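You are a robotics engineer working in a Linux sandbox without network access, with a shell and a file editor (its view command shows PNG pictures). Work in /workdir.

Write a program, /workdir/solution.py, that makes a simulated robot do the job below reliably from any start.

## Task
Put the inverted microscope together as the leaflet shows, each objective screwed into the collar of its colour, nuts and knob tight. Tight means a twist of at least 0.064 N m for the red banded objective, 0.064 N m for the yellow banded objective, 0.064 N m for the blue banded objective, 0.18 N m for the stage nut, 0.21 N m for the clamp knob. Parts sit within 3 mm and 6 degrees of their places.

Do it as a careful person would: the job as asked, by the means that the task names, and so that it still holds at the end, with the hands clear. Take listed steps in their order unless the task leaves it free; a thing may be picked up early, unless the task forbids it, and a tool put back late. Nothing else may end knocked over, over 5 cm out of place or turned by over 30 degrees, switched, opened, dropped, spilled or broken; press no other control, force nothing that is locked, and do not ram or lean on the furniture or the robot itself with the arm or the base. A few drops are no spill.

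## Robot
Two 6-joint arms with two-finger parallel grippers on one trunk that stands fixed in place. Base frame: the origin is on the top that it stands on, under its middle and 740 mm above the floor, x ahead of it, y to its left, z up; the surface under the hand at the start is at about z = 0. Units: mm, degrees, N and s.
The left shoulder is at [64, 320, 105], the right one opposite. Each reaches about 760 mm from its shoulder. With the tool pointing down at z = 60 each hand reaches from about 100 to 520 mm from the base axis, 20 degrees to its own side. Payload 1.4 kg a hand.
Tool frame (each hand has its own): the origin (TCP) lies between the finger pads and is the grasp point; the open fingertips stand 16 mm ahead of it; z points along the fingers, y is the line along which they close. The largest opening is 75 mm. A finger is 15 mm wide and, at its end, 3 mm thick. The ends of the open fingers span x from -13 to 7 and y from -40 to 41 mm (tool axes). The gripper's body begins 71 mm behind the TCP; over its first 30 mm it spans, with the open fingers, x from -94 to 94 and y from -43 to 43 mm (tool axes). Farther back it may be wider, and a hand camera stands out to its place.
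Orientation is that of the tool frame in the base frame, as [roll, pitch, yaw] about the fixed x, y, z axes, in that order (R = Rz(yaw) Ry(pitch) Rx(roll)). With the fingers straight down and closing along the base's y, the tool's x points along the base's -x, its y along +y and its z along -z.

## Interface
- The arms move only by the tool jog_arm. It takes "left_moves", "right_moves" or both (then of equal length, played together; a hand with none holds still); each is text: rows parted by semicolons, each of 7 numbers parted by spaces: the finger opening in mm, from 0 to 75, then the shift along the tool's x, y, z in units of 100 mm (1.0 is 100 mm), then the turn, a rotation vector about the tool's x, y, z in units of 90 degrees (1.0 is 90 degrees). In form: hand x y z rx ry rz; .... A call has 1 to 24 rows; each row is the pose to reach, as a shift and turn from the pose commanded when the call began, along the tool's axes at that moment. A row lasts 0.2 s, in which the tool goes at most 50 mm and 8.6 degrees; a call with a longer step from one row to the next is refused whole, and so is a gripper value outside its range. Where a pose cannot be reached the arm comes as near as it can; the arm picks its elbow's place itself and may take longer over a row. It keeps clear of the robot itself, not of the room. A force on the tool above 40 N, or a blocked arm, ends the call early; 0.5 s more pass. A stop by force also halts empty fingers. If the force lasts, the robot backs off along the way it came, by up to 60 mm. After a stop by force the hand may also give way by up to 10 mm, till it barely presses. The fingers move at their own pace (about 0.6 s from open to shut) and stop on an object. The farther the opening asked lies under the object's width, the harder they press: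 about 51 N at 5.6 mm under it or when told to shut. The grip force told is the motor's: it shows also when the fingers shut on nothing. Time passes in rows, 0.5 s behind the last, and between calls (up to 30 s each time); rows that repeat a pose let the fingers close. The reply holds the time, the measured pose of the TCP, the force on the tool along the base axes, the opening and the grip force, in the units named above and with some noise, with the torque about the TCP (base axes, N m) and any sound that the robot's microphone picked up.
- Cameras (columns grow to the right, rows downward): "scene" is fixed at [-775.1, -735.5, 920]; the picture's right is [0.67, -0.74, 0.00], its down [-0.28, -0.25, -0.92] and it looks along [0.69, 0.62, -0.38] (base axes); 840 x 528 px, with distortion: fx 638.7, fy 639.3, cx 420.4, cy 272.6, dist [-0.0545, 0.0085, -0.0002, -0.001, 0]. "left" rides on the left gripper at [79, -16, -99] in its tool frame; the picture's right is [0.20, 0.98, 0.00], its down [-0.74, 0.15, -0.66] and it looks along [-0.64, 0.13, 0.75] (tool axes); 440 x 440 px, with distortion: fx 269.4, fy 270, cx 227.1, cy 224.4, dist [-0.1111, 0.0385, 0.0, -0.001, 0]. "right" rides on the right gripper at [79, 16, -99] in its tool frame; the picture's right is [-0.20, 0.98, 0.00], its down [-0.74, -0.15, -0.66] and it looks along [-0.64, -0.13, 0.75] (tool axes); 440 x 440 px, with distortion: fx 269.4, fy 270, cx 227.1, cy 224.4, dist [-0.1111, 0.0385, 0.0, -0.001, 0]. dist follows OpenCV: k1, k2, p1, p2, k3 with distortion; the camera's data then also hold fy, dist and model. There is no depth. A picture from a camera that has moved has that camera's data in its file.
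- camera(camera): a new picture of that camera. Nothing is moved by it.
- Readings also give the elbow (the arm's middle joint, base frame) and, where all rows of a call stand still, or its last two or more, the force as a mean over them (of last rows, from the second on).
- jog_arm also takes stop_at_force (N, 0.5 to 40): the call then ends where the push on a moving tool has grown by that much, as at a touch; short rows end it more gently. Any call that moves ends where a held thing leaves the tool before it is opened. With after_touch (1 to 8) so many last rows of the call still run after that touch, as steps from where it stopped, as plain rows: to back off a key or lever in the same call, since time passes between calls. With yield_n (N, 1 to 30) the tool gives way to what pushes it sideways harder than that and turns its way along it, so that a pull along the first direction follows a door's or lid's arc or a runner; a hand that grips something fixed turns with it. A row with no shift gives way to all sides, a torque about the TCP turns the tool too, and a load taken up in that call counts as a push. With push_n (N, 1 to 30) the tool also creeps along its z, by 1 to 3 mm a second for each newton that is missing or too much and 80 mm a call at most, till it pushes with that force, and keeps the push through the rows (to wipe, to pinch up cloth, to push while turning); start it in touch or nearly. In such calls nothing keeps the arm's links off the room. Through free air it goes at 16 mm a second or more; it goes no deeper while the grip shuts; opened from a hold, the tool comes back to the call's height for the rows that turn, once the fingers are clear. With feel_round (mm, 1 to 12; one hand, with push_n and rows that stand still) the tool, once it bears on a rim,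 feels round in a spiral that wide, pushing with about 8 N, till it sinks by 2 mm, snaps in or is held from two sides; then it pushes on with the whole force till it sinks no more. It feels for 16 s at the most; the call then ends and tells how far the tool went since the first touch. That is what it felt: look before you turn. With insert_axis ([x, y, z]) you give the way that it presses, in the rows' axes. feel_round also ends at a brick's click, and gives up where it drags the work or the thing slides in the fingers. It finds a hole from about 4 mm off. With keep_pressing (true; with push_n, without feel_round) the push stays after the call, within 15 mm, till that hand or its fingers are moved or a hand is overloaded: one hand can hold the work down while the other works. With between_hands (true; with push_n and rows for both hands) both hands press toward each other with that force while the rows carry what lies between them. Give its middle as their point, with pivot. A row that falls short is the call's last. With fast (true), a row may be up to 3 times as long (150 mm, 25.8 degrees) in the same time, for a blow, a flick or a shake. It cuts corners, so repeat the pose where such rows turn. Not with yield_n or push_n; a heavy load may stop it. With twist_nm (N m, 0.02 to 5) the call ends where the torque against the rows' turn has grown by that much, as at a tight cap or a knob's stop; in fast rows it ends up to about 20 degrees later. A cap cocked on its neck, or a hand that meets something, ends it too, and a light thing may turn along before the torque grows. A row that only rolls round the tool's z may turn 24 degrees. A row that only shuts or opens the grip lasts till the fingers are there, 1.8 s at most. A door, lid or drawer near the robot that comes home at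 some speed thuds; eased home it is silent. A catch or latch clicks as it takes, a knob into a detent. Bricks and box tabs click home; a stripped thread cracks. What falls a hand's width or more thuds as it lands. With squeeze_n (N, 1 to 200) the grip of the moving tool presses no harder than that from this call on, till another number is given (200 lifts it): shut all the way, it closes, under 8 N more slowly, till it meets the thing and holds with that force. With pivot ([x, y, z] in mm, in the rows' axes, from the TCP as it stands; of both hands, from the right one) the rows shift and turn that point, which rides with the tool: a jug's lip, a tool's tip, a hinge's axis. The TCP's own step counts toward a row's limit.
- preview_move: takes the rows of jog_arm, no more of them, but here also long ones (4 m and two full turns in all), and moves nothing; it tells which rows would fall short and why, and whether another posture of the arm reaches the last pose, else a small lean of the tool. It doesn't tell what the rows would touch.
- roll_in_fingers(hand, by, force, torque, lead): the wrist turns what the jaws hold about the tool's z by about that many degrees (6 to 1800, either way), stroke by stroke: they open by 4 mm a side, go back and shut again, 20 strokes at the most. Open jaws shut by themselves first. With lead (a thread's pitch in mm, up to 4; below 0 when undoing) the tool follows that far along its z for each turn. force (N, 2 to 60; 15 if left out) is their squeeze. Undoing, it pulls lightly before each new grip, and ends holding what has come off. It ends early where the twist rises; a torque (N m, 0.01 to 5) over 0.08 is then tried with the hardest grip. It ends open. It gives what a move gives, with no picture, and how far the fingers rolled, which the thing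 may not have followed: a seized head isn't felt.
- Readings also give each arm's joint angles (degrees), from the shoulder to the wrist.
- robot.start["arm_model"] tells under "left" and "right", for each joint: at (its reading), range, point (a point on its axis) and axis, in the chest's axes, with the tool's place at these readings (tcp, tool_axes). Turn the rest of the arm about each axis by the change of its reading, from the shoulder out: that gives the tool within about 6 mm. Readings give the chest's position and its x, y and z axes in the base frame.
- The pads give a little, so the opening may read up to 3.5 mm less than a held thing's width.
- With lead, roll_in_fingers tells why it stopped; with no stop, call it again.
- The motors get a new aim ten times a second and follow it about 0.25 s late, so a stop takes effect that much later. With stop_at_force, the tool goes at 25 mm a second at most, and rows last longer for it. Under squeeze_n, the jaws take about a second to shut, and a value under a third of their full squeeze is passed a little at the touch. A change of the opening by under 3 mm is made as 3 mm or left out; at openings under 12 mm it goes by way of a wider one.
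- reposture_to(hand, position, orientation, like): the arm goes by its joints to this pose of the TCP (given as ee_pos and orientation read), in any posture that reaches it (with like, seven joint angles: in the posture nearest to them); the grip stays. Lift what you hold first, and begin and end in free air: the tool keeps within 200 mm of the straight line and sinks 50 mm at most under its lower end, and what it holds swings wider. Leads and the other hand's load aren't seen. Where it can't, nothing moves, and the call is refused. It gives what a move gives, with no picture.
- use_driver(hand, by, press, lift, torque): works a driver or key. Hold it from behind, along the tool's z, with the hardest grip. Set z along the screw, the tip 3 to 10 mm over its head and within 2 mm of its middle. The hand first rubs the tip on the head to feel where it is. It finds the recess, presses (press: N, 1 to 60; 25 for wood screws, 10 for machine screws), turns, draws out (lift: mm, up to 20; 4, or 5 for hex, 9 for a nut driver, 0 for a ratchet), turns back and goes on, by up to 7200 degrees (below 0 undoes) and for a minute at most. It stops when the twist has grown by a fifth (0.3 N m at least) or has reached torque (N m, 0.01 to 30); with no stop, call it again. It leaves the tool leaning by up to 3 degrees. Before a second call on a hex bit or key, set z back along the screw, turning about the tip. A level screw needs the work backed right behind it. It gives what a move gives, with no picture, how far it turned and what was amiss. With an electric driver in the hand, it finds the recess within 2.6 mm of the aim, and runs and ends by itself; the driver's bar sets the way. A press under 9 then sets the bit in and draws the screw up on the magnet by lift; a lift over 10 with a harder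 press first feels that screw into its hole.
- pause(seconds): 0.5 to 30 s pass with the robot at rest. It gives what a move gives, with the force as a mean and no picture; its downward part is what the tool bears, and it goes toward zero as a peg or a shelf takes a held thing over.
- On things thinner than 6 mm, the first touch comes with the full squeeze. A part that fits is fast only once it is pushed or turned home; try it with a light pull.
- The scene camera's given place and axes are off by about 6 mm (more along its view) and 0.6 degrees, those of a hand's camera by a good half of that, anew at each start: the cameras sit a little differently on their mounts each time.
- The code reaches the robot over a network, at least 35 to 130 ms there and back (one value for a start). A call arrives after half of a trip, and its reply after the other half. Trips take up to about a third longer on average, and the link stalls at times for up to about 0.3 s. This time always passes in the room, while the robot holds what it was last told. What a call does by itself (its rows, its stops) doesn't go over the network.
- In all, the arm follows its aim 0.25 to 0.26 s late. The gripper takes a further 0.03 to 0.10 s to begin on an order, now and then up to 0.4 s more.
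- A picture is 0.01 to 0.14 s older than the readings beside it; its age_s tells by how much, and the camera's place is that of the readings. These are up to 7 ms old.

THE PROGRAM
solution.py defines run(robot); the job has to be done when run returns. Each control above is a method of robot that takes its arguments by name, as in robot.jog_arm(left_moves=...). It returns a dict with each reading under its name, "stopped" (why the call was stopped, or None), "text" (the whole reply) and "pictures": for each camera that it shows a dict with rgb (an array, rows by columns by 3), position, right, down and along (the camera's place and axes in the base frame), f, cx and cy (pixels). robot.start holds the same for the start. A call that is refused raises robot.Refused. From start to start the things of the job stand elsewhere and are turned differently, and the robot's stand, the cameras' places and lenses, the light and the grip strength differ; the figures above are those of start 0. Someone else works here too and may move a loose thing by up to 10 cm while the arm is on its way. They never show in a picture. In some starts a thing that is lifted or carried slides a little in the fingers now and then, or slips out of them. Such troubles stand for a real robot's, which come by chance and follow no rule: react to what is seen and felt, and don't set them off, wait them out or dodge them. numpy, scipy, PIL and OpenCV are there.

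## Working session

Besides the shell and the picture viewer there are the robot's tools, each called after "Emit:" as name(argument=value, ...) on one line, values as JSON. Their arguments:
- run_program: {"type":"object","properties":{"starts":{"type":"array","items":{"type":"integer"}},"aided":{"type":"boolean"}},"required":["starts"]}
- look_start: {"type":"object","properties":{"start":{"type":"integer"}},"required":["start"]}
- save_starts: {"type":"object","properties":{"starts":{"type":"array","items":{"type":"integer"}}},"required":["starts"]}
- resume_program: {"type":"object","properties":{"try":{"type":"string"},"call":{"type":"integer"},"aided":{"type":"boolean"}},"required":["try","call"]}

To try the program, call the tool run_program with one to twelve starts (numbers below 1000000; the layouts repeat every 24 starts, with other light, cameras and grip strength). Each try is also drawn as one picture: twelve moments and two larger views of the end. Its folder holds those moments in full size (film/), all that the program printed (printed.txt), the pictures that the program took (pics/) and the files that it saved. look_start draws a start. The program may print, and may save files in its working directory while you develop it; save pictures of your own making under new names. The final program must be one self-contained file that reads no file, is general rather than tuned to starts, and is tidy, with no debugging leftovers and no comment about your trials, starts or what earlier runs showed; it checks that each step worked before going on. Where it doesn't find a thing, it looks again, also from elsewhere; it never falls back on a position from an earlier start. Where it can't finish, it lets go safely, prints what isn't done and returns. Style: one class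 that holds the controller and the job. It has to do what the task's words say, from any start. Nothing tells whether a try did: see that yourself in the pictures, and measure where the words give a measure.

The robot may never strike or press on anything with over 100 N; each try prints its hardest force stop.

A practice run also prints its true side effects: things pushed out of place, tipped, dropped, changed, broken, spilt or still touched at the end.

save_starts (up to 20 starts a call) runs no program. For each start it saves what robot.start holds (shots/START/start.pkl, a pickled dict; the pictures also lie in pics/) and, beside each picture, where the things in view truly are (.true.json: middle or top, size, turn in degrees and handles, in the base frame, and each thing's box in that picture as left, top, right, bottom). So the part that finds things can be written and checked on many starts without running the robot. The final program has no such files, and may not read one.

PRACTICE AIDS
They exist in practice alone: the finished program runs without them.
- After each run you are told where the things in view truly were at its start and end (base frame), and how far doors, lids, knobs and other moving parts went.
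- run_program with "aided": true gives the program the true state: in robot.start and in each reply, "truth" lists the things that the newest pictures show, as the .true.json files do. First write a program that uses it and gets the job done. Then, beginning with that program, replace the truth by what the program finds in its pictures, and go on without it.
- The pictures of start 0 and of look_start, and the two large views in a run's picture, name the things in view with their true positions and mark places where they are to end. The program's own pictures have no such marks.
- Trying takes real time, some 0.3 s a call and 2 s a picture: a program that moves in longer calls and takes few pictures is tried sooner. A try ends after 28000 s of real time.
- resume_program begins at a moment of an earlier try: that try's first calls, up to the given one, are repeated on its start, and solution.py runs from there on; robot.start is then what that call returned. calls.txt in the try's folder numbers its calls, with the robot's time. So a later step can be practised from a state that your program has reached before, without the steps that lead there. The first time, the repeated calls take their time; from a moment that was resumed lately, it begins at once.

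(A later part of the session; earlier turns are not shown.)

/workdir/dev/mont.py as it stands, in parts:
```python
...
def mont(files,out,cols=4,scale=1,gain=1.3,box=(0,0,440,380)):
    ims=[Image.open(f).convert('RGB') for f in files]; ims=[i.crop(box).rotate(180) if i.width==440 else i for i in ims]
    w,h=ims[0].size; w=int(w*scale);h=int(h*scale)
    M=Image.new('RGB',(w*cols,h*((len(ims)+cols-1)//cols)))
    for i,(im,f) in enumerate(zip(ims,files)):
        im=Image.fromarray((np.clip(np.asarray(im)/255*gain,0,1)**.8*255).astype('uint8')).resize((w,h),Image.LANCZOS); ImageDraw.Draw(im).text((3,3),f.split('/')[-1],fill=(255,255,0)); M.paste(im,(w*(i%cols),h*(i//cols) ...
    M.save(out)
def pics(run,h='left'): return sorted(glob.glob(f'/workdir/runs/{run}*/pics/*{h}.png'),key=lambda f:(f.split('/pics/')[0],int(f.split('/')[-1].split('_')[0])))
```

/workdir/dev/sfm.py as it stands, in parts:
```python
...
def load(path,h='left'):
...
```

```bash
cd /workdir; cat dev/geo.py dev/stand1.py dev/parts1.py dev/e3.py
```

```text
import numpy as np, cv2
from scipy.spatial.transform import Rotation as Rot
from scipy.ndimage import map_coordinates
X,Y,Z=np.eye(3)
def frame(p=(0,0,0),R=None):
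    T=np.eye(4); T[:3,3]=p
    if R is not None: T[:3,:3]=R
    return T
def turn(axis,deg): return cv2.Rodrigues(np.asarray(axis,float)*np.radians(deg))[0]
def apply(T,P): return np.asarray(P,float)@T[:3,:3].T+T[:3,3]
def inv(T): return frame(-T[:3,:3].T@T[:3,3],T[:3,:3].T)
def unit(v): return v/np.maximum(np.linalg.norm(v,axis=-1,keepdims=True),1e-9)
def twist(x): return frame(x[:3],cv2.Rodrigues(np.radians(np.asarray(x[3:6],float)))[0])
def untwist(T): return np.r_[T[:3,3],Rot.from_matrix(T[:3,:3]).as_rotvec(degrees=True)]
class Shape:
    def __init__(s):
        s.cones=[]; s.quads=[]; s.arcs=[]; s.lines=[]; s.sides=[]
    def lathe(s,prof,at=(0,0,0),R=np.eye(3),solid=True):
        """prof: (r, z, flags); flags: e = the circle is an edge, s = the face up to the next point has outlines"""
        at=np.array(at,float)
        for i,(r,z,f) in enumerate(prof):
            if 'e' in f: s.arcs.append(np.r_[at+R[:,2]*z,R[:,0]*r,R[:,1]*r])
            if i+1<len(prof):
                c=np.r_[at,R[:,2],r,z,prof[i+1][:2]]
                if solid: s.cones.append(c)
                if 's' in f: s.sides.append(c)
        return s
    def prism(s,lo,hi,edges='btv',caps=True):
        lo,hi=np.array(lo,float),np.array(hi,float)
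        for i in range(4):
            j=(i+1)%4; s.quads.append([lo[i],lo[j],hi[j],hi[i]])
            for k,a,b in (('b',lo[i],lo[j]),('t',hi[i],hi[j]),('v',lo[i],hi[i])):
                if k in edges: s.lines.append(np.r_[a,b])
        if caps: s.quads+=[lo,hi]
        return s
    def line(s,a,b): s.lines.append(np.r_[a,b].astype(float)); return s
    def done(s):
        s.cones=np.array(s.cones).reshape(-1,10); s.sides=np.array(s.sides).reshape(-1,10); s.quads=np.array(s.quads,float).reshape(-1,4,3)
        s.arcs=np.array(s.arcs).reshape(-1,9); s.lines=np.array(s.lines).reshape(-1,6); return s
    def curves(s,eye):
        c=s.sides; o,a=c[:,:3],c[:,3:6]; r0,z0,r1,z1=c[:,6:].T
        e=eye-o; h=(e*a).sum(1); rad=e-a*h[:,None]; d=np.linalg.norm(rad,axis=1); u=unit(rad); w=np.cross(a,u)
        co=np.clip((r0+(r1-r0)*(h-z0)/(z1-z0))/np.maximum(d,1e-6),-1,1); si=np.sqrt(1-co**2); L=[s.lines]
        for sg in (1,-1):
            n=u*co[:,None]+sg*w*si[:,None]
            L.append(np.c_[o+a*z0[:,None]+n*r0[:,None],o+a*z1[:,None]+n*r1[:,None]])
        L=np.vstack(L)
        ok=np.r_[np.ones(len(s.arcs)+len(s.lines),bool),si>.05,si>.05]
        return np.vstack([s.arcs,np.c_[L[:,:3],L[:,3:]-L[:,:3],0*L[:,:3]]]),ok
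    def layout(s,eye,f,px=4):
        C,ok=s.curves(eye); na=len(s.arcs); size=np.linalg.norm(C[:,3:6],axis=1); size[:na]*=2*np.pi
        n=np.clip((size*f/np.linalg.norm(C[:,:3]-eye,axis=1)/px).astype(int),1,60)*ok
        k=np.repeat(np.arange(len(C)),n); t=(np.arange(len(k))-np.repeat(np.cumsum(n)-n,n)+.5)/n[k]
        return k,t
    def points(s,eye,k,t):
        C=s.curves(eye)[0][k]; arc=(k<len(s.arcs))[:,None]; t=t[:,None]; co,si=np.cos(2*np.pi*t),np.sin(2*np.pi*t)
        return C[:,:3]+np.where(arc,C[:,3:6]*co+C[:,6:]*si,C[:,3:6]*t), unit(np.where(arc,C[:,6:]*co-C[:,3:6]*si,C[:,3:6]))
    def depth(s,eye,D):
        """distance along the unit rays D to the nearest face"""
        best=np.full(len(D),np.inf)
        with np.errstate(all='ignore'):
            if len(s.cones):
                c=s.cones; a=c[:,3:6]; e=eye-c[:,:3]; r0,z0,r1,z1=c[:,6:].T
                eh=(e*a).sum(1); dh=D@a.T; ed=D@e.T-dh*eh; ee=(e*e).sum(1)-eh**2; dd=1-dh**2
                flat=np.abs(z1-z0)<1e-6; k=(r1-r0)/np.where(flat,1,z1-z0); re=r0+k*(eh-z0)
                A=dd-(k*dh)**2; B=ed-re*k*dh; root=np.sqrt(B*B-A*(ee-re**2)-.05*np.abs(A))
                for t in ((-B-root)/A,(-B+root)/A):
                    h=eh+t*dh; best=np.minimum(best,np.where(~flat&((h-z0)*(h-z1)<=0)&(t>0),t,np.inf).min(1))
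                t=(z0-eh)/dh; r=np.sqrt(ee+2*t*ed+t*t*dd)
                best=np.minimum(best,np.where(flat&((r-r0)*(r-r1)<=0)&(t>0),t,np.inf).min(1))
            if len(s.quads):
                q=s.quads-eye; n=np.cross(q[:,2]-q[:,0],q[:,3]-q[:,1]); t=(q[:,0]*n).sum(1)/(D@n.T)
                side=(D@np.cross(q,np.roll(q,-1,1)).reshape(-1,3).T).reshape(len(D),-1,4)
                best=np.minimum(best,np.where(((side>=0).all(2)|(side<=0).all(2))&(t>0),t,np.inf).min(1))
        return best
def rect(x0,x1,y,z,z1=None): 
    z1=z if z1 is None else z1
    return [(x0,-y,z),(x1,-y,z1),(x1,y,z1),(x0,y,z)]
class View:
    def __init__(s,rgb,K,dist):
        s.rgb=rgb; s.K=K; s.dist=dist; s.img=cv2.GaussianBlur(rgb.astype(np.float32),(0,0),.6); s.free=np.ones(rgb.shape[:2],bool)
    def project(s,P):
        z=np.maximum(P[...,2],1.); x=P[...,0]/z; y=P[...,1]/z; r=np.minimum(x*x+y*y,2.5); k1,k2,p1,p2,_=s.dist; g=1+k1*r+k2*r*r
        return np.stack([(x*g+2*p1*x*y+p2*(r+2*x*x))*s.K[0,0]+s.K[0,2],(y*g+p1*(r+2*y*y)+2*p2*x*y)*s.K[1,1]+s.K[1,2]],-1)
    def rays(s,uv):
        x=cv2.undistortPoints(np.asarray(uv,float).reshape(-1,1,2),s.K,s.dist)[:,0]; return unit(np.c_[x,np.ones(len(x))])
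    def inside(s,uv):
        h,w=s.free.shape; ok=(uv[...,0]>3)&(uv[...,0]<w-4)&(uv[...,1]>2)&(uv[...,1]<h-3)
        i=np.clip(np.round(uv).astype(int),0,[w-1,h-1]); return ok&s.free[i[...,1],i[...,0]]
    def sample(s,uv):
        m=uv.astype(np.float32); return cv2.remap(s.img,m[...,0],m[...,1],cv2.INTER_CUBIC,borderMode=cv2.BORDER_REPLICATE)
    def visible(s,shape,T,others=(),px=4):
        """T: shape in camera"""
        eye=inv(T)[:3,3]; k,t=shape.layout(eye,s.K[0,0],px); P,Tn=shape.points(eye,k,t)
        C=apply(T,P); uv=s.project(C); ok=s.inside(uv)&(C[:,2]>20)
        k,t,P,Tn,C,uv=k[ok],t[ok],P[ok],Tn[ok],C[ok],uv[ok]
        d=np.linalg.norm(C,axis=1); ok=np.ones(len(k),bool)
        if len(k):
          for sh,U in ((shape,T),*others): ok&=sh.depth(inv(U)[:3,3],unit(C)@U[:3,:3])>d-.8
        tan=s.project(apply(T,P+Tn*.1))-uv; ok&=np.linalg.norm(tan,axis=1)>.025*s.K[0,0]/np.maximum(d,1); n=unit(tan)[:,::-1]*[1,-1]
        return k[ok],t[ok],P[ok],uv[ok],n[ok]
    def room(s,k,uv,n):
        """distance along -n and +n to the next parallel model edge"""
        d=uv[None]-uv[:,None]; a=(d*n[:,None]).sum(2); b=d[...,0]*n[:,None,1]-d[...,1]*n[:,None,0]
        near=(k[None]!=k[:,None])&(np.abs(b)<2.5)&(np.abs(n@n.T)>.9)
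        return np.where(near&(a<=0),-a,99).min(1),np.where(near&(a>0),a,99).min(1)
    def edges(s,uv,n,reach,floor=2.,room=None):
        """offset along n of the most likely edge, and its strength"""
        st=np.arange(-reach-1,reach+1.01,.5); tan=n[:,::-1]*[1,-1]
        base=uv[:,None]+n[:,None]*st[None,:,None]
        prof=sum(s.sample(base+tan[:,None]*a) for a in (-1.2,0,1.2))/3
        g=np.linalg.norm(prof[:,2:]-prof[:,:-2],axis=2)/np.sqrt(3); st=st[1:-1]; g=g*s.inside(base[:,1:-1])
        peak=(g[:,1:-1]>=g[:,:-2])&(g[:,1:-1]>g[:,2:])&(g[:,1:-1]>floor)&(g[:,:-2]>0)&(g[:,2:]>0)
        if room is not None: peak&=(st[1:-1]>-room[0][:,None]/2)&(st[1:-1]<room[1][:,None]/2)&(np.minimum(*room)>2.2)[:,None]
        sc=peak*np.sqrt(g[:,1:-1])*np.exp(-.5*(st[1:-1]/(.6*reach))**2); j=sc.argmax(1)+1; i=np.arange(len(j))
        a,b,c=g[i,j-1],g[i,j],g[i,j+1]
        return st[j]+.25*(a-c)/np.minimum(a-2*b+c,-1e-6),np.where(sc.max(1)>0,b,0)
def draw(view,items,scale=3,gain=1.3,box=None):
    im=cv2.resize((np.clip(view.rgb/255*gain,0,1)**.8*255).astype('uint8'),None,fx=scale,fy=scale,interpolation=cv2.INTER_CUBIC)
    for i,(sh,T) in enumerate(items):
        k,t,P,uv,n=view.visible(sh,T,items[:i]+items[i+1:],px=2)
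        for u in (uv+.5)*scale-.5: cv2.circle(im,(int(u[0]*16),int(u[1]*16)),14,(255,0,0),-1,cv2.LINE_AA,4)
    if box: im=im[int(box[1]*scale):int(box[3]*scale),int(box[0]*scale):int(box[2]*scale)]
    return im[::-1,::-1]
def save(name,ims,cols=2):
    h=max(i.shape[0] for i in ims); w=max(i.shape[1] for i in ims); M=np.zeros((h*((len(ims)+cols-1)//cols),w*cols,3),'uint8')
    for k,i in enumerate(ims): M[h*(k//cols):h*(k//cols)+i.shape[0],w*(k%cols):w*(k%cols)+i.shape[1]]=i
    cv2.imwrite(name,M[:,:,::-1])
from sfm3 import *
from fitd import *
D0=dict(px=68.,py=62.,pr=7.,ph=112.,sr=3.,sh=132.,top=48.,bx0=-155.,bx1=140.,by=75.,br=5.,dx=28.,dr=19.,dh=51.,kx=6.,ky=4.,kh=62.,
 s0=91.,s1=136.,sy=26.,st=98.,i0=100.,i1=127.,iy=16.5,tx=-141.,ty=32.,tz=122.,ta=30.,tr=15.,ti=12.,tl=31.,nx=-68.,nz=25.,nr=19.,ny=89.,
 h0=-151.,h1=-98.,hy=60.,hz0=78.,hz1=108.,lz=7.,lw=1.5)
def stand(d):
    g=type('d',(),d); s=Shape(); r=g.br
    s.prism(rect(g.bx0,g.bx1,g.by,0),rect(g.bx0,g.bx1,g.by,g.top-r),'').prism(rect(g.bx0+r,g.bx1-r,g.by-r,0),rect(g.bx0+r,g.bx1-r,g.by-r,g.top),'')
    for a in (1,-1):
        s.lathe([(r,g.bx0+8,'s'),(r,g.bx1-8,'')],(0,a*(g.by-r),g.top-r),turn(Y,90))
        s.lathe([(r,-g.by+8,'s'),(r,g.by-8,'')],(g.bx0+r if a<0 else g.bx1-r,0,g.top-r),turn(X,90))
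        for b in (1,-1):
            prof=[(g.pr,g.top,'es'),(g.pr,g.ph,'e')]+([(g.sr,g.ph,'s'),(g.sr,g.sh-.7,''),(0,g.sh,'')] if a!=b else [(0,g.ph,'')])
            s.lathe(prof,(a*g.px,b*g.py,0))
            s.line((-140,a*(g.by+.2),g.lz+b*g.lw),(125,a*(g.by+.2),g.lz+b*g.lw))
        s.lathe([(g.tr,-g.tl,'es'),(g.tr,0,'e'),(g.ti,0,'e'),(g.ti,-25,''),(0,-25,'')],(g.tx,a*g.ty,g.tz),turn(Y,-g.ta))
        s.lathe([(g.nr,g.by,'es'),(g.nr,g.ny,'e'),(0,g.ny,'')],(g.nx,0,g.nz),turn(X,-90*a))
    s.lathe([(g.dr,g.top,''),(g.dr,g.dh,'e'),(0,g.dh,'')],(g.dx,0,0))
    s.prism(rect(g.dx-g.kx,g.dx+g.kx,g.ky,g.dh),rect(g.dx-g.kx,g.dx+g.kx,g.ky,g.kh))
    o,i=rect(g.s0,g.s1,g.sy,g.st),rect(g.i0,g.i1,g.iy,g.st)
    s.prism(rect(g.s0,g.s1,g.sy,g.top),o,'btv',False).prism(o,i,'t',False).prism(rect(g.i0,g.i1,g.iy,g.top),i,'',False)
    s.prism(rect(g.h0,g.h1,g.hy,g.top),rect(g.h0,g.h1,g.hy,g.hz0,g.hz1),'')
    return s.done()
def mkviews(V):
    st=np.array([v['rgb'].mean(2) for v in V]); med=np.percentile(st,80,axis=0)
    mask=cv2.erode((med>70).astype('uint8'),np.ones((5,5)))>0; mask[380:]=0
    W=[View(v['rgb'],v['K'],v['dist']) for v in V]
    for w in W: w.free=mask
    return W
if __name__=='__main__':
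    x,o=pickle.load(open('dev/sfm3.pkl','rb')); R,p=cams(x); W=mkviews(V)
    I=list(range(12,38))
    ob=[dict(name='stand',build=stand,dims=dict(D0),T=frame((334.25,286,0),turn(Z,-82.09)),free=[1e-3]*6,fixed={'px','h0','h1','hy','hz0','hz1','sh'})]
    C,H=fitdims([W[i] for i in I],[frame(p[i],R[i]) for i in I],ob,reaches=(6,6,5,4,3,3,2,2,2))
    for i,c in zip(I,C): print(i,untwist(inv(frame(p[i],R[i]))@c))
    pickle.dump((I,C,H,ob[0]['dims'],ob[0]['T']),open('dev/stand1.pkl','wb'))
    sh=stand(ob[0]['dims'])
    save('v/a.png',[draw(W[i],[(sh,inv(C[I.index(i)])@ob[0]['T'])],1.8,box=(0,0,440,360)) for i in (14,18,22,28)])
from parts0 import *
import fitd
C,H,L=pickle.load(open('dev/parts0.pkl','rb'))
for o,(n,d,T) in zip(objs,L):
    if n in('stand','knob'): o['T']=T
    if n=='stand': o['dims'].update(d)
good=[0,1,2]+list(range(12,43))+[47,48,49,50,54,55][:3]
QQ=[v['q'] for v in VV]
def res(x,C,I): return np.array([untwist(inv(campose(QQ[i],x))@C[i]) for i in I])
sig=np.r_[[3]*6,[1e-6,.5,.5,1,1,1e-6],[.5]*3,[3]*3,[1e-6,1e-6,1e-6,.2,.2,1e-6]]
def calib(C,I,sig=sig): return least_squares(lambda x:np.r_[(res(x,C,I)/np.repeat([.7,.2],3)).ravel(),x/sig],np.zeros(24),loss='soft_l1').x
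def quality(C):
    out=[]
    for w,c in zip(W,C):
        it=[(o['build'](o['dims']),inv(c)@o['T']) for o in objs]; R=[]
        for j,(sh,T) in enumerate(it):
            k,t,P,uv,n=w.visible(sh,T,it[:j]+it[j+1:],px=6)
            if len(k): r,g=w.edges(uv,n,2); R+=list(np.abs(r[g>6]))
        out.append(np.median(R) if R else 9)
    return np.array(out)
for it in range(3):
    x=calib(C,good); print(x.reshape(4,6),res(x,C,good).std(0))
    C0=[campose(q,x) for q in QQ]
    allf=[o.get('fixed') for o in objs]
    for o in objs: o['fixed']=set(o['dims'])
    C,_=fitdims(W,C0,objs,reaches=(9,7,5,4,3),camsig=(1.5,.4),verbose=False,px=6)
    for o,f in zip(objs,allf): o['fixed']=f
    q=quality(C); good=list(np.where(q<.42)[0]); print('bad',np.where(q>=.42)[0])
C,H=fitdims(W,C,objs,reaches=(3,3,2.5,2,2,1.5),camsig=(1.,.3),px=3,dsig=1.5)
x=calib(C,good); print(x.reshape(4,6),res(x,C,good).std(0))
pickle.dump((C,H,[(o['name'],o['dims'],o['T']) for o in objs],x,good),open('dev/parts1.pkl','wb'))
show(objs,C,SEL)
def run(robot):
    b=B(robot); h='left'; go=b.go
    go(h,[150,520,200],20,60,pic=False)
    go(h,[300,300,220],20,0)
    go(h,[300,200,220],20,-45)
    go(h,[330,200,165],0,-60)
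    go(h,[380,130,200],20,-40)
    go(h,[400,110,90],10,-40)
    go(h,[380,90,70],0,-20)
    go(h,[450,60,70],10,-50)
    go(h,[480,0,70],30,-50)
    go(h,[470,-60,80],40,-70)
    go(h,[470,-90,70],35,-45)
    go(h,[400,110,110],20,-40,pic=False)
    go(h,[300,90,120],35,-60)
    go(h,[300,90,200],35,-60)
    go(h,[320,30,240],25,-60)
    go(h,[330,-20,240],25,-40)
    go(h,[250,100,240],25,-60,pic=False)
    go(h,[210,60,150],0,-60)
    go(h,[200,0,130],0,-90)
    go(h,[200,0,100],0,-30)
    go(h,[200,-110,70],10,-70)
    go(h,[180,-100,50],35,-70)
    go(h,[200,-140,50],10,-50)
    go(h,[280,-130,70],25,-20)
    go(h,[330,-130,60],35,-20)
    go(h,[200,-100,100],20,-60,pic=False)
    go(h,[200,50,150],10,-60,pic=False)
    go(h,[250,100,200],20,-60,pic=False)
    go(h,[300,260,150],0,0,pic=False)
    go(h,[330,270,100],0,0,pic=False)
    for g in (75,60,45,30,15,0,30,75):
        b.move(h,gap=g,hold=4); b.pic(h)
    R,p=b.cmd[h]
    for ax in range(3):
        for d in (.5,1,1.5,2,3,4,6,5,4,3,2,1,0,-1,-2,0):
            b.move(h,R,p+np.eye(3)[ax]*d)
    b.save()
```

View /workdir/start0/pics/000_scene.png

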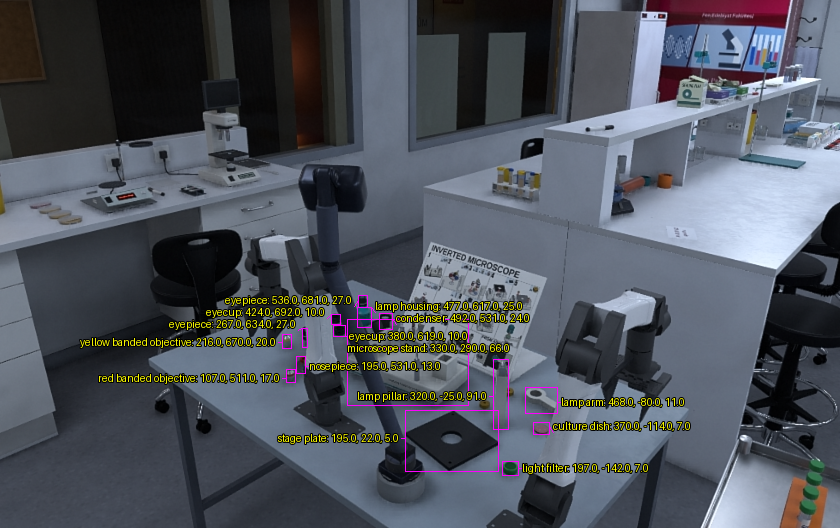

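```bash
cd /workdir; cat dev/parts0.py dev/data0.py dev/kin3.py dev/mont.py dev/fitd.py; ls v; ls runs/005_start0 runs/005_start0/pics | head -80; python -c "
import pickle,numpy as np
s=pickle.load(open('shots/0/start.pkl','rb')); print(s.keys()); print(s['arm_model'])"
```

```text
from data0 import *
G_=lambda d:type('d',(),d)
def objective(H):
    def f(d):
        g=G_(d); return Shape().lathe([(g.tr,0,'e'),(g.tr,g.th,''),(g.r,g.th,'es'),(g.r,H-g.b0,'es'),(g.r,H-g.b1,'e'),(g.r,H-g.c,'s'),(g.t,H,'e'),(g.l,H,'e'),(0,H,'')]).done()
    return f
def eye(d):
    g=G_(d); return Shape().lathe([(g.r0,0,'es'),(g.r0,g.z0,''),(g.r1,g.z0,'es'),(g.r1,g.w0,'e'),(g.r1,g.w1,'es'),(g.r1,g.z1,'e'),(g.r2,g.z1,'s'),(g.r2,g.H,'e'),(g.l,g.H,'e'),(0,g.H,'')]).done()
def cup(d):
    g=G_(d); return Shape().lathe([(g.i0,0,'e'),(g.r0,0,'es'),(g.r0,g.z0,''),(g.r1,g.z1,'es'),(g.r1,g.H,'e'),(g.i1,g.H,'e'),(g.i0,12,''),(g.i0,0,'')]).done()
def cond(d):
    g=G_(d); return Shape().lathe([(g.rb,0,'es'),(g.r0,g.zb,''),(g.r0,g.w0,'e'),(g.r0,g.w1,'es'),(g.r0,g.z0,''),(g.r1,g.z0,'es'),(g.r1,g.H,'e'),(g.i,g.H,'e'),(g.i,g.f,''),(g.l,g.f,'e'),(0,g.f,'')]).done()
def lamp(d):
    g=G_(d); return Shape().lathe([(g.r,0,'es'),(g.r,g.z,'es'),(g.t,g.H,'e'),(0,g.H,'')]).done()
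def ring(d):
    g=G_(d); return Shape().lathe([(g.h,0,'e'),(g.r0,0,'es'),(g.r0,g.z0,''),(g.r1,g.z0,'es'),(g.r1,g.H,'e'),(g.i,g.H,'e'),(g.i-.8,g.f,''),(g.h,g.f,'e'),(g.h,0,'')]).done()
def nut(d):
    g=G_(d); return Shape().lathe([(g.r,0,'es'),(g.r,g.H,'e'),(g.h,g.H,'e'),(0,g.H,'')]).done()
def dish(d):
    g=G_(d); return Shape().lathe([(g.r,g.z,'es'),(g.r,g.H,'e'),(0,g.H,'')]).done()
def pillar(d):
    g=G_(d); return Shape().prism(rect(-g.x,g.x,g.y,0),rect(-g.x,g.x,g.y,g.z)).prism(rect(-g.a,g.a,g.b,g.z),rect(-g.a,g.a,g.b,g.t)).lathe([(3,g.t,'s'),(3,g.H,'e'),(0,g.H,'')]).done()
def arm(d):
    g=G_(d); s=Shape().lathe([(g.h,0,'e'),(g.r,0,'es'),(g.r,g.H,'e'),(g.h,g.H,'e'),(g.h,0,'')])
    s.prism(rect(23,g.c-g.x,g.w,g.z0),rect(23,g.c-g.x,g.w,g.z1),'bt')
    o,i=rect(g.c-g.x,g.c+g.x,g.y,g.H2),rect(g.c-g.a,g.c+g.a,g.b,g.H2)
    return s.prism(rect(g.c-g.x,g.c+g.x,g.y,0),o,'btv',False).prism(o,i,'t',False).prism(rect(g.c-g.a,g.c+g.a,g.b,0),i,'',False).done()
def plate(d):
    g=G_(d); s=Shape().prism(rect(-g.x,g.x,g.y,0),rect(-g.x,g.x,g.y,g.H),'btv',False).lathe([(g.h,0,'e'),(g.h,g.H,'e'),(74,g.H,'')])
    for a in (1,-1):
        s.quads+= [[(a*30,-g.y,g.H),(a*g.x,-g.y,g.H),(a*g.x,g.y,g.H),(a*30,g.y,g.H)],[(-30,a*30,g.H),(30,a*30,g.H),(30,a*g.y,g.H),(-30,a*g.y,g.H)]]
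        s.lathe([(g.s,g.H,'e')],(a*g.px,-a*g.py,0))
    return s.done()
def nose(d):
    g=G_(d); s=Shape().lathe([(g.r,0,'e'),(g.r,g.z,'e'),(g.k,g.z,'es'),(g.k,g.H,'e'),(0,g.H,'')])
    for a in (60,180,300): s.lathe([(g.o,g.z,'es'),(g.o,g.c,'e'),(g.i,g.c,'e'),(g.i,g.z,'e')],turn(Z,a)@[g.d,0,0])
    return s.done()
OB=dict(tr=8.,th=5.,r=11.,b0=14.,b1=9.,c=8.,t=5.,l=2.7)
E_=dict(r0=11.6,z0=22.,r1=15.,w0=32.,w1=34.,z1=45.,r2=12.5,H=54.,l=8.5); CU=dict(i0=13.,r0=16.5,z0=12.,r1=19.,z1=15.,H=20.,i1=15.); NU=dict(r=13.,H=14.,h=3.)
M=dict(red=(objective(33),OB),yellow=(objective(39),OB),blue=(objective(45),OB),eye=(eye,E_),eye2=(eye,E_),cup=(cup,CU),cup2=(cup,CU),
 cond=(cond,dict(rb=12.,zb=5.,r0=15.,w0=7.,w1=10.,z0=37.,r1=20.,H=48.,i=16.3,f=44.,l=11.)),lamp=(lamp,dict(r=25.,z=44.,t=19.,H=50.)),
 ring=(ring,dict(h=14.,r0=22.,z0=7.,r1=29.,H=17.,i=18.5,f=13.)),nut=(nut,NU),nut2=(nut,NU),knob=(nut,dict(r=16.,H=14.,h=3.)),filt=(nut,dict(r=16.,H=14.,h=13.3)),dish=(dish,dict(r=16.5,z=1.,H=6.)),
 pillar=(pillar,dict(x=13.,y=16.,z=148.,a=9.,b=11.,t=167.,H=181.)),arm=(arm,dict(h=15.5,r=26.,H=20.,H2=22.,c=112.5,x=17.5,y=19.,w=11.,z0=2.,z1=19.,a=9.5,b=11.5)),
 plate=(plate,dict(x=80.,y=75.,H=10.,h=22.5,s=3.5,px=67.5,py=62.)),nose=(nose,dict(r=43.,z=5.,k=9.5,H=25.,o=13.5,i=8.7,c=12.,d=28.)))
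TR['knob']=(314,702,0)
objs=[]
for k,(f,d) in M.items():
    x,y,a=TR[k]; T=frame((x,y,0),turn(Z,a))
    if k=='arm': T=T@frame((-52,0,0))
    objs.append(dict(name=k,build=f,dims=d,T=T,free=[1e-3,1e-3,1e-3,1e-3,1e-3,1 if k in('arm','plate','nose','pillar') else 1e-3],fixed={'H'} if k not in ('dish','knob','arm') else {'H2'}))
    objs[-1]['free'][:2]=[5,5] if k=='knob' else [.4,.4]
I,C,H,D,S=pickle.load(open('dev/stand2.pkl','rb')); D={k:(v*.993 if k!='ta' else 25.) for k,v in D.items()}; D.update(px=67.5,py=62.,top=50.,sh=132.)
objs.append(dict(name='stand',build=stand,dims=D,T=S@twist(xc[24:30]),free=[1,1,1e-3,1e-3,1e-3,.5],fixed={'py','h0','h1','hy','hz0','hz1','sh','top'})); objs[-1]['T'][2,3]=0
def show(objs,C,sel,out='v/a.png',n=3):
    ims=[]; O={o['name']:o for o in objs}
    for nm,z,r in sel: ims+=crops(nm,z,r,n,items=[(O[nm]['build'](O[nm]['dims']),O[nm]['T'])],cams=C,pos=O[nm]['T'][:2,3] if nm!='arm' else None)
    save(out,ims,6)
SEL=[('red',16,22),('nose',10,50),('eye',27,33),('cup',10,25),('cond',24,33),('lamp',25,38),('ring',9,36),('knob',7,24),('filt',7,22),('dish',7,24),('pillar',160,32),('arm',10,70)]
if __name__=='__main__':
    allf=[o.get('fixed') for o in objs]
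    for o in objs: o['fixed']=set(o['dims'])
    C,_=fitdims(W,CC,objs,reaches=(6,5,4),camsig=(1.5,.4),verbose=False)
    for o,f in zip(objs,allf): o['fixed']=f
    C,H=fitdims(W,C,objs,reaches=(3,3,2.5,2,2,1.5),camsig=(1.,.3),px=3,dsig=1.5)
    pickle.dump((C,H,[(o['name'],o['dims'],o['T']) for o in objs]),open('dev/parts0.pkl','wb'))
    show(objs,C,SEL)
from sfm3 import *
from fitd import *
from stand1 import mkviews, stand
xc=pickle.load(open('dev/cal0.pkl','rb'))
def addrun(path):
    l,U=load(path)
    for v in U:
        R=v['Rc']@Mr.T; u,_,w=np.linalg.svd(R); R=u@w; v['q']=A.ik(R,v['pc']-R@Mp,v['q'])[0]
    return U
def campose(q,x=xc):
    g=grav(q); R,p=A.fk(q+x[:6]+g*x[6:12]+np.tanh(g/.05)*x[18:24])
    return frame(p,R)@twist(np.r_[x[15:18],x[12:15]])@frame(Mp,Mr)
V5=addrun('runs/005_start0/log.pkl')
VV=V[:37]+V5[1:23]; W=mkviews(VV); CC=[campose(v['q']) for v in VV]
TR=dict(nose=(195,531,-90),plate=(195,22,-100),ring=(379,525,0),dish=(370,-114,0),pillar=(320,-25,-54),arm=(468,-80,-101),cond=(492,531,0),filt=(197,-142,0),lamp=(477,617,0),
 eye=(267,634,0),cup=(380,619,0),eye2=(536,681,0),cup2=(424,692,0),red=(107,511,0),yellow=(216,670,0),blue=(284,570,0),nut=(357,46,0),nut2=(445,33,0),knob=(318,690,0))
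def crops(name,z,r,n=4,size=260,items=None,cams=CC,pos=None):
    P=np.array([*(TR[name][:2] if pos is None else pos),z]); L=[]
    for i,(w,c) in enumerate(zip(W,cams)):
        pc=apply(inv(c),P); uv=w.project(pc); rp=r*270/np.linalg.norm(pc)*1.15
        if pc[2]>20 and w.inside(uv+rp*.6*np.array([[1,0],[-1,0],[0,1],[0,-1]])).all(): L.append((np.linalg.norm(pc),i,uv,rp))
    L.sort(key=lambda a:a[0]); out=[]
    for d,i,uv,rp in L[:n]:
        s=size/(2*rp); M=np.array([[-s,0,size/2+uv[0]*s],[0,-s,size/2+uv[1]*s]])
        im=cv2.warpAffine((np.clip(W[i].rgb/255*1.35,0,1)**.7*255).astype('uint8'),M,(size,size),flags=cv2.INTER_CUBIC)
        if items:
            it=[(sh,inv(cams[i])@T) for sh,T in items]
            for j,(sh,T) in enumerate(it):
                for u in W[i].visible(sh,T,it[:j]+it[j+1:],px=2.5)[3]@M[:,:2].T+M[:,2]: cv2.circle(im,(int(u[0]*16),int(u[1]*16)),14,(255,0,255),-1,cv2.LINE_AA,4)
        cv2.putText(im,f'{name} {i}',(2,12),0,.4,(255,255,0)); out.append(im)
    return out+[np.zeros((size,size,3),'uint8')]*(n-len(out))
if __name__=='__main__':
    ims=[]
    for nm,z,r in [('red',16,22),('blue',22,28),('eye',27,33),('cup',10,25),('cond',24,33),('lamp',25,38),('ring',9,36),('knob',7,24),('nut',7,18),('filt',7,22),('dish',7,24),('pillar',160,32)]: ims+=crops(nm,z,r,3)
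    save('v/a.png',ims,6)
from kin2 import *
b=['off','mount','base']
for e in ('sag','gain','links','tilts','play','gplay'): fit(b+[e],True)
r=fit(b+['sag','play'],True)
for i,x in list(zip(I,r))[::2]: print(i,x,np.round(QQ[i]).astype(int))
import sys,glob
from PIL import Image, ImageDraw
import numpy as np
def mont(files,out,cols=4,scale=1,gain=1.3,box=(0,0,440,380)):
    ims=[Image.open(f).convert('RGB') for f in files]; ims=[i.crop(box).rotate(180) if i.width==440 else i for i in ims]
    w,h=ims[0].size; w=int(w*scale);h=int(h*scale)
    M=Image.new('RGB',(w*cols,h*((len(ims)+cols-1)//cols)))
    for i,(im,f) in enumerate(zip(ims,files)):
        im=Image.fromarray((np.clip(np.asarray(im)/255*gain,0,1)**.8*255).astype('uint8')).resize((w,h),Image.LANCZOS); ImageDraw.Draw(im).text((3,3),f.split('/')[-1],fill=(255,255,0)); M.paste(im,(w*(i%cols),h*(i//cols)))
    M.save(out)
def pics(run,h='left'): return sorted(glob.glob(f'/workdir/runs/{run}*/pics/*{h}.png'),key=lambda f:(f.split('/pics/')[0],int(f.split('/')[-1].split('_')[0])))
from geo import *
import pickle
np.set_printoptions(precision=2, suppress=True, linewidth=170)
def fitdims(views,cams,objs,reaches=(5,4,3,2,2),camsig=(3,.6),verbose=True,px=4,dsig=3.):
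    """objs: list of dict(build,dims,T,free(6 sig),fixed=set(),views=None). cams: world poses (prior)."""
    C=[c.copy() for c in cams]; idx={}; n=0
    for o in objs:
        key=id(o['dims'])
        for k in o['dims']:
            if k not in o.get('fixed',()) and (key,k) not in idx: idx[key,k]=n; n+=1
    nd=n; D0={(id(o['dims']),k):v for o in objs for k,v in o['dims'].items()}; T0=[o['T'].copy() for o in objs]
    N=nd+6*len(objs)+6*len(views)
    for reach in reaches:
        H=np.zeros((N,N)); b=np.zeros(N); stat=[[] for _ in views]
        sh=[o['build'](o['dims']) for o in objs]
        dsh=[[(idx[id(o['dims']),k],o['build']({**o['dims'],k:v+.02})) for k,v in o['dims'].items() if k not in o.get('fixed',())] for o in objs]
        for vi,v in enumerate(views):
            Ci=inv(C[vi]); on=[oi for oi,o in enumerate(objs) if o.get('views') is None or vi in o['views']]
            for oi in on:
                o=objs[oi]; T=Ci@o['T']
                k,t,P,uv,nn=v.visible(sh[oi],T,[(sh[j],Ci@objs[j]['T']) for j in on if j!=oi],px)
                if len(k)<5: continue
                r,g=v.edges(uv,nn,reach,room=v.room(k,uv,nn) if reach<=3 else None); w=np.minimum(g/12,1)/(1+(r/(.25*reach))**2)/.5**2
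                stat[vi]+=list(np.abs(r[g>6])); eye=inv(T)[:3,3]
                f=lambda Q,U=T:((v.project(apply(U,Q))-uv)*nn).sum(1)
                cols=[j for j,_ in dsh[oi]]+list(range(nd+6*oi,nd+6*oi+6))+list(range(nd+6*len(objs)+6*vi,nd+6*len(objs)+6*vi+6))
                J=[f(s.points(eye,k,t)[0])/.02 for _,s in dsh[oi]]+[f(P,T@twist(e*.01))/.01 for e in np.eye(6)]+[f(P,twist(-e*.01)@T)/.01 for e in np.eye(6)]
                J=np.array(J).T; H[np.ix_(cols,cols)]+=J.T@(J*w[:,None]); b[cols]+=J.T@(w*r)
        for oi,o in enumerate(objs):
            j=nd+6*oi+np.arange(6); w=1/np.array(o['free'],float)**2; H[j,j]+=w; b[j]-=w*untwist(inv(T0[oi])@o['T'])
        for vi in range(len(views)):
            j=nd+6*len(objs)+6*vi+np.arange(6); w=1/np.repeat(camsig,3)**2; H[j,j]+=w; b[j]-=w*untwist(inv(cams[vi])@C[vi])
        dm={id(o['dims']):o['dims'] for o in objs}
        for (key,k),j in idx.items(): H[j,j]+=1/dsig**2; b[j]-=(dm[key][k]-D0[key,k])/dsig**2
        cov=np.linalg.inv(H); d=cov@b
        for (key,k),j in idx.items(): dm[key][k]+=d[j]
        for oi,o in enumerate(objs): o['T']=o['T']@twist(d[nd+6*oi:nd+6*oi+6])
        for vi in range(len(views)): C[vi]=C[vi]@twist(d[nd+6*len(objs)+6*vi:][:6])
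    if verbose:
        print('median resid',np.array([np.median(s) if s else -1 for s in stat]))
        seen=set()
        for o in objs:
            print(o.get('name'),untwist(o['T']),'' if id(o['dims']) in seen else ' '.join(f"{k}={v:.2f}"+(f"({np.sqrt(cov[idx[id(o['dims']),k]][idx[id(o['dims']),k]]):.1f})" if (id(o['dims']),k) in idx and cov[idx[id(o['dims']),k]][idx[id(o['dims']),k]]>.15 else '') for k,v in o['dims'].items())); seen.add(id(o['dims']))
    j0=nd+6*len(objs)
    return C,[H[j0+6*i:j0+6*i+6,j0+6*i:j0+6*i+6] for i in range(len(views))]
a.png
b.png
c.png
d.png
m.png
s0.png
s1.png
s2.png
s3.png
runs/005_start0:
calls.txt
film
film.png
log.pkl
pics
printed.txt
solution.py

runs/005_start0/pics:
000_left.json
000_left.png
000_right.json
000_right.png
000_scene.json
000_scene.png
003_left.json
003_left.png
006_left.json
006_left.png
008_left.json
008_left.png
010_left.json
010_left.png
012_left.json
012_left.png
015_left.json
015_left.png
017_left.json
017_left.png
019_left.json
019_left.png
021_left.json
021_left.png
024_left.json
024_left.png
027_left.json
027_left.png
029_left.json
029_left.png
032_left.json
032_left.png
034_left.json
034_left.png
038_left.json
038_left.png
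040_left.json
040_left.png
042_left.json
042_left.png
045_left.json
045_left.png
047_left.json
047_left.png
049_left.json
049_left.png
052_left.json
052_left.png
054_left.json
054_left.png
062_left.json
062_left.png
065_left.json
065_left.png
067_left.json
067_left.png
070_left.json
070_left.png
072_left.json
072_left.png
074_left.json
074_left.png
077_left.json
077_left.png
079_left.json
079_left.png
dict_keys(['stopped', 'text', 't', 'left_ee_pos', 'left_orientation', 'left_contact_force', 'left_wrist_torque', 'left_finger_gap', 'left_gripper_force', 'left_joint angles', 'left_elbow', 'right_ee_pos', 'right_orientation', 'right_contact_force', 'right_wrist_torque', 'right_finger_gap', 'right_gripper_force', 'right_joint angles', 'right_elbow', 'chest position', 'chest axes', 'pictures', 'arm_model'])
{'left': {'at': [-78.61, 0.76, 0.0, 102.5, 76.64, 90.13, -78.35], 'range': [[-148.0, 173.0], [-88.0, 118.0], [0.0, 0.0], [2.0, 175.0], [-88.0, 88.0], [2.0, 178.0], [-118.0, 118.0]], 'point': [[60.0, 300.0, -40.9], [64.0, 319.6, 0.0], [64.0, 319.6, 0.0], [64.7, 323.0, 264.0], [114.5, 570.3, 266.2], [122.3, 609.2, 192.3], [114.4, 570.5, 156.9]], 'axis': [[0.0, 0.0, -1.0], [-0.9803, 0.1975, 0.0], [0.0, 0.0, 0.0], [-0.9803, 0.1975, 0.0], [-0.9803, 0.1975, 0.0], [0.1975, 0.9803, 0.0017], [0.0019, -0.0021, 1.0]], 'slides': [False, False, False, False, False, False, False], 'tcp': [70.2, 570.6, 26.0], 'tool_axes': [[-1.0, -0.0045, 0.0019], [-0.0045, 1.0, 0.0021], [-0.0019, 0.0021, -1.0]]}, 'right': {'at': [0.24, 25.28, 0.0, 72.6, 82.56, 89.89, 0.56], 'range': [[-148.0, 173.0], [-88.0, 118.0], [0.0, 0.0], [2.0, 175.0], [-88.0, 88.0], [2.0, 178.0], [-118.0, 118.0]], 'point': [[60.0, -300.0, -40.9], [80.0, -299.9, 0.0], [80.0, -299.9, 0.0], [192.7, -299.4, 238.8], [443.6, -298.3, 264.6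], [482.6, -298.2, 190.3], [442.8, -298.3, 155.3]], 'axis': [[0.0, 0.0, 1.0], [-0.0042, 1.0, 0.0], [0.0, 0.0, 0.0], [-0.0042, 1.0, 0.0], [-0.0042, 1.0, 0.0], [-1.0, -0.0042, 0.0077], [-0.0077, 0.0019, -1.0]], 'slides': [False, False, False, False, False, False, False], 'tcp': [397.8, -297.8, 24.7], 'tool_axes': [[-1.0, 0.0055, 0.0077], [0.0055, 1.0, 0.0018], [-0.0077, 0.0019, -1.0]]}}
```

```bash
cd /workdir; cat > dev/t1.py <<'E'
import sys; sys.path.insert(0,'dev')
from mont import *
f=pics('005')[-8:]
print(f)
mont(f[:6],'v/a.png',cols=3,scale=1.4,gain=1.8,box=(0,0,440,440))
E
python dev/t1.py; ls runs/003_start0 runs/003_start0/pics; cat dev/sfm.py | head -40; cat dev/kin2.py
```

```text
['/workdir/runs/005_start0/pics/062_left.png', '/workdir/runs/005_start0/pics/065_left.png', '/workdir/runs/005_start0/pics/067_left.png', '/workdir/runs/005_start0/pics/070_left.png', '/workdir/runs/005_start0/pics/072_left.png', '/workdir/runs/005_start0/pics/074_left.png', '/workdir/runs/005_start0/pics/077_left.png', '/workdir/runs/005_start0/pics/079_left.png']
runs/003_start0:
calls.txt
film
film.png
log.pkl
pics
printed.txt
solution.py

runs/003_start0/pics:
000_left.json
000_left.png
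000_right.json
000_right.png
000_scene.json
000_scene.png
002_left.json
002_left.png
004_left.json
004_left.png
007_left.json
007_left.png
009_left.json
009_left.png
011_left.json
011_left.png
013_left.json
013_left.png
016_left.json
016_left.png
018_left.json
018_left.png
020_left.json
020_left.png
021_scene.json
021_scene.png
import sys; sys.path.insert(0,'/workdir/dev')
from base import *; from kin import *
from scipy.optimize import least_squares
from scipy.sparse import lil_matrix
def load(path,h='left'):
    l=pickle.load(open(path,'rb')); V=[]; last=None
    for i,(t,c,o) in enumerate(l):
        if h+'_ee_pos' in o: last=o
        if h in o.get('pictures',{}):
            p=o['pictures'][h]
            V.append(dict(i=i,rgb=p['rgb'],q=np.array(last[h+'_joint angles'])[[0,1,3,4,5,6]],Rt=eul(last[h+'_orientation']),pt=np.array(last[h+'_ee_pos']),
              Rc=np.array([p['right'],p['down'],p['along']]).T,pc=np.array(p['position']),gap=last[h+'_finger_gap'],
              K=np.array([[p['f'],0,p['cx']],[0,p['fy'],p['cy']],[0,0,1]]),dist=np.array(p['dist'],float)))
    return l,V
if __name__=='__main__':
    l,V=load('runs/004_start0/log.pkl')
    for v in V[:6]+V[20:24]:
        print(v['Rt'].T@(v['pc']-v['pt']), np.round(rv(v['Rt'].T@v['Rc']),2).tolist())
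    A=Arm(l[0][2]['arm_model']['left'])
    for v in V[::5]:
        R,p=A.fk(v['q']); print('fk',p-v['pt'],rv(R@v['Rt'].T))
    st=np.array([v['rgb'].mean(2) for v in V]); 
    from PIL import Image
    Image.fromarray(np.hstack([np.clip(st.max(0),0,255),np.clip(np.median(st,0)*2,0,255)]).astype('uint8')).resize((1760,880)).save('v/a.png')
from data0 import *
from kin import _rot
C,H,L,x0,good=pickle.load(open('dev/parts1.pkl','rb'))
I=[i for i in range(len(C)) if i not in (10,56,0,31,32)]
QQ=np.array([v['q'] for v in VV]); GG=np.array([grav(q) for q in QQ]); dQ=np.vstack([np.zeros(6),np.diff(QQ,axis=0)])
Wt=[np.linalg.cholesky(np.linalg.inv(np.linalg.inv(H[i])+np.diag(np.repeat([.25,.08],3)**2))).T for i in range(len(C))]
groups=dict(off=[3]*6,mount=[3,3,3,.5,.5,.5],sag=[1e-6,.5,.5,1,1,1e-6],gain=[2]*6,base=[3,3,3,1,1,1e-6],links=[2]*15,tilts=[.5]*12,play=[.3]*6,gplay=[1e-6,.3,.3,.3,.3,1e-6],sin=[1]*12,sin2=[.5]*12,side=[.3]*6)
def model(P,i):
    q=QQ[i]; z=np.zeros(15); g=lambda k,n=6:P.get(k,z[:n])
    r=np.radians(q); s=g('sin',12); s2=g('sin2',12)
    q=q+g('off')+GG[i]*g('sag')+g('gain')*(q-[0,10,90,70,90,0])/100+g('play')*np.tanh(dQ[i]/.5)+g('gplay')*np.tanh(GG[i]/.05)+s[:6]*np.sin(r)+s[6:]*np.cos(r)+s2[:6]*np.sin(2*r)+s2[6:]*np.cos(2*r)
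    T=frame((60,300,0))@twist(g('base'))@frame((-60,-300,0)); lk=np.r_[0,0,0,g('links',15)].reshape(6,3); tl=g('tilts',12).reshape(6,2)
    for j in range(6):
        u=unit(np.cross(A.ax[j],[.3,.5,.8])); w=np.cross(A.ax[j],u)
        Q=turn(u*tl[j,0]+w*tl[j,1],1)@_rot(A.ax[j],q[j]-A.at[j]); T=T@frame(lk[j])@frame(A.pt[j]-Q@A.pt[j],Q)
    return T@frame(A.tcp,A.R)@twist(g('mount'))@frame(Mp,Mr)
def fit(names,show=False):
    sig=np.concatenate([groups[n] for n in names]); cut=np.cumsum([len(groups[n]) for n in names])[:-1]
    un=lambda x:dict(zip(names,np.split(x,cut)))
    def res(x): P=un(x); return np.array([untwist(inv(C[i])@model(P,i)) for i in I])
    f=lambda x:np.r_[np.concatenate([Wt[i]@r for i,r in zip(I,res(x))]),x/sig]
    r=least_squares(f,np.zeros(len(sig)),loss='soft_l1',x_scale=sig,max_nfev=12); print(names,round(r.cost),np.median(np.abs(res(r.x)),0)*1.48)
    if show:
        for k,v in un(r.x).items(): print('   ',k,v)
    return res(r.x)
if __name__=='__main__':
  b=['off','mount']
  fit(b)
  for e in ('sag','gain','base','links','tilts','play','gplay','sin','sin2'): fit(b+[e],e in('gain','sin','base'))
```

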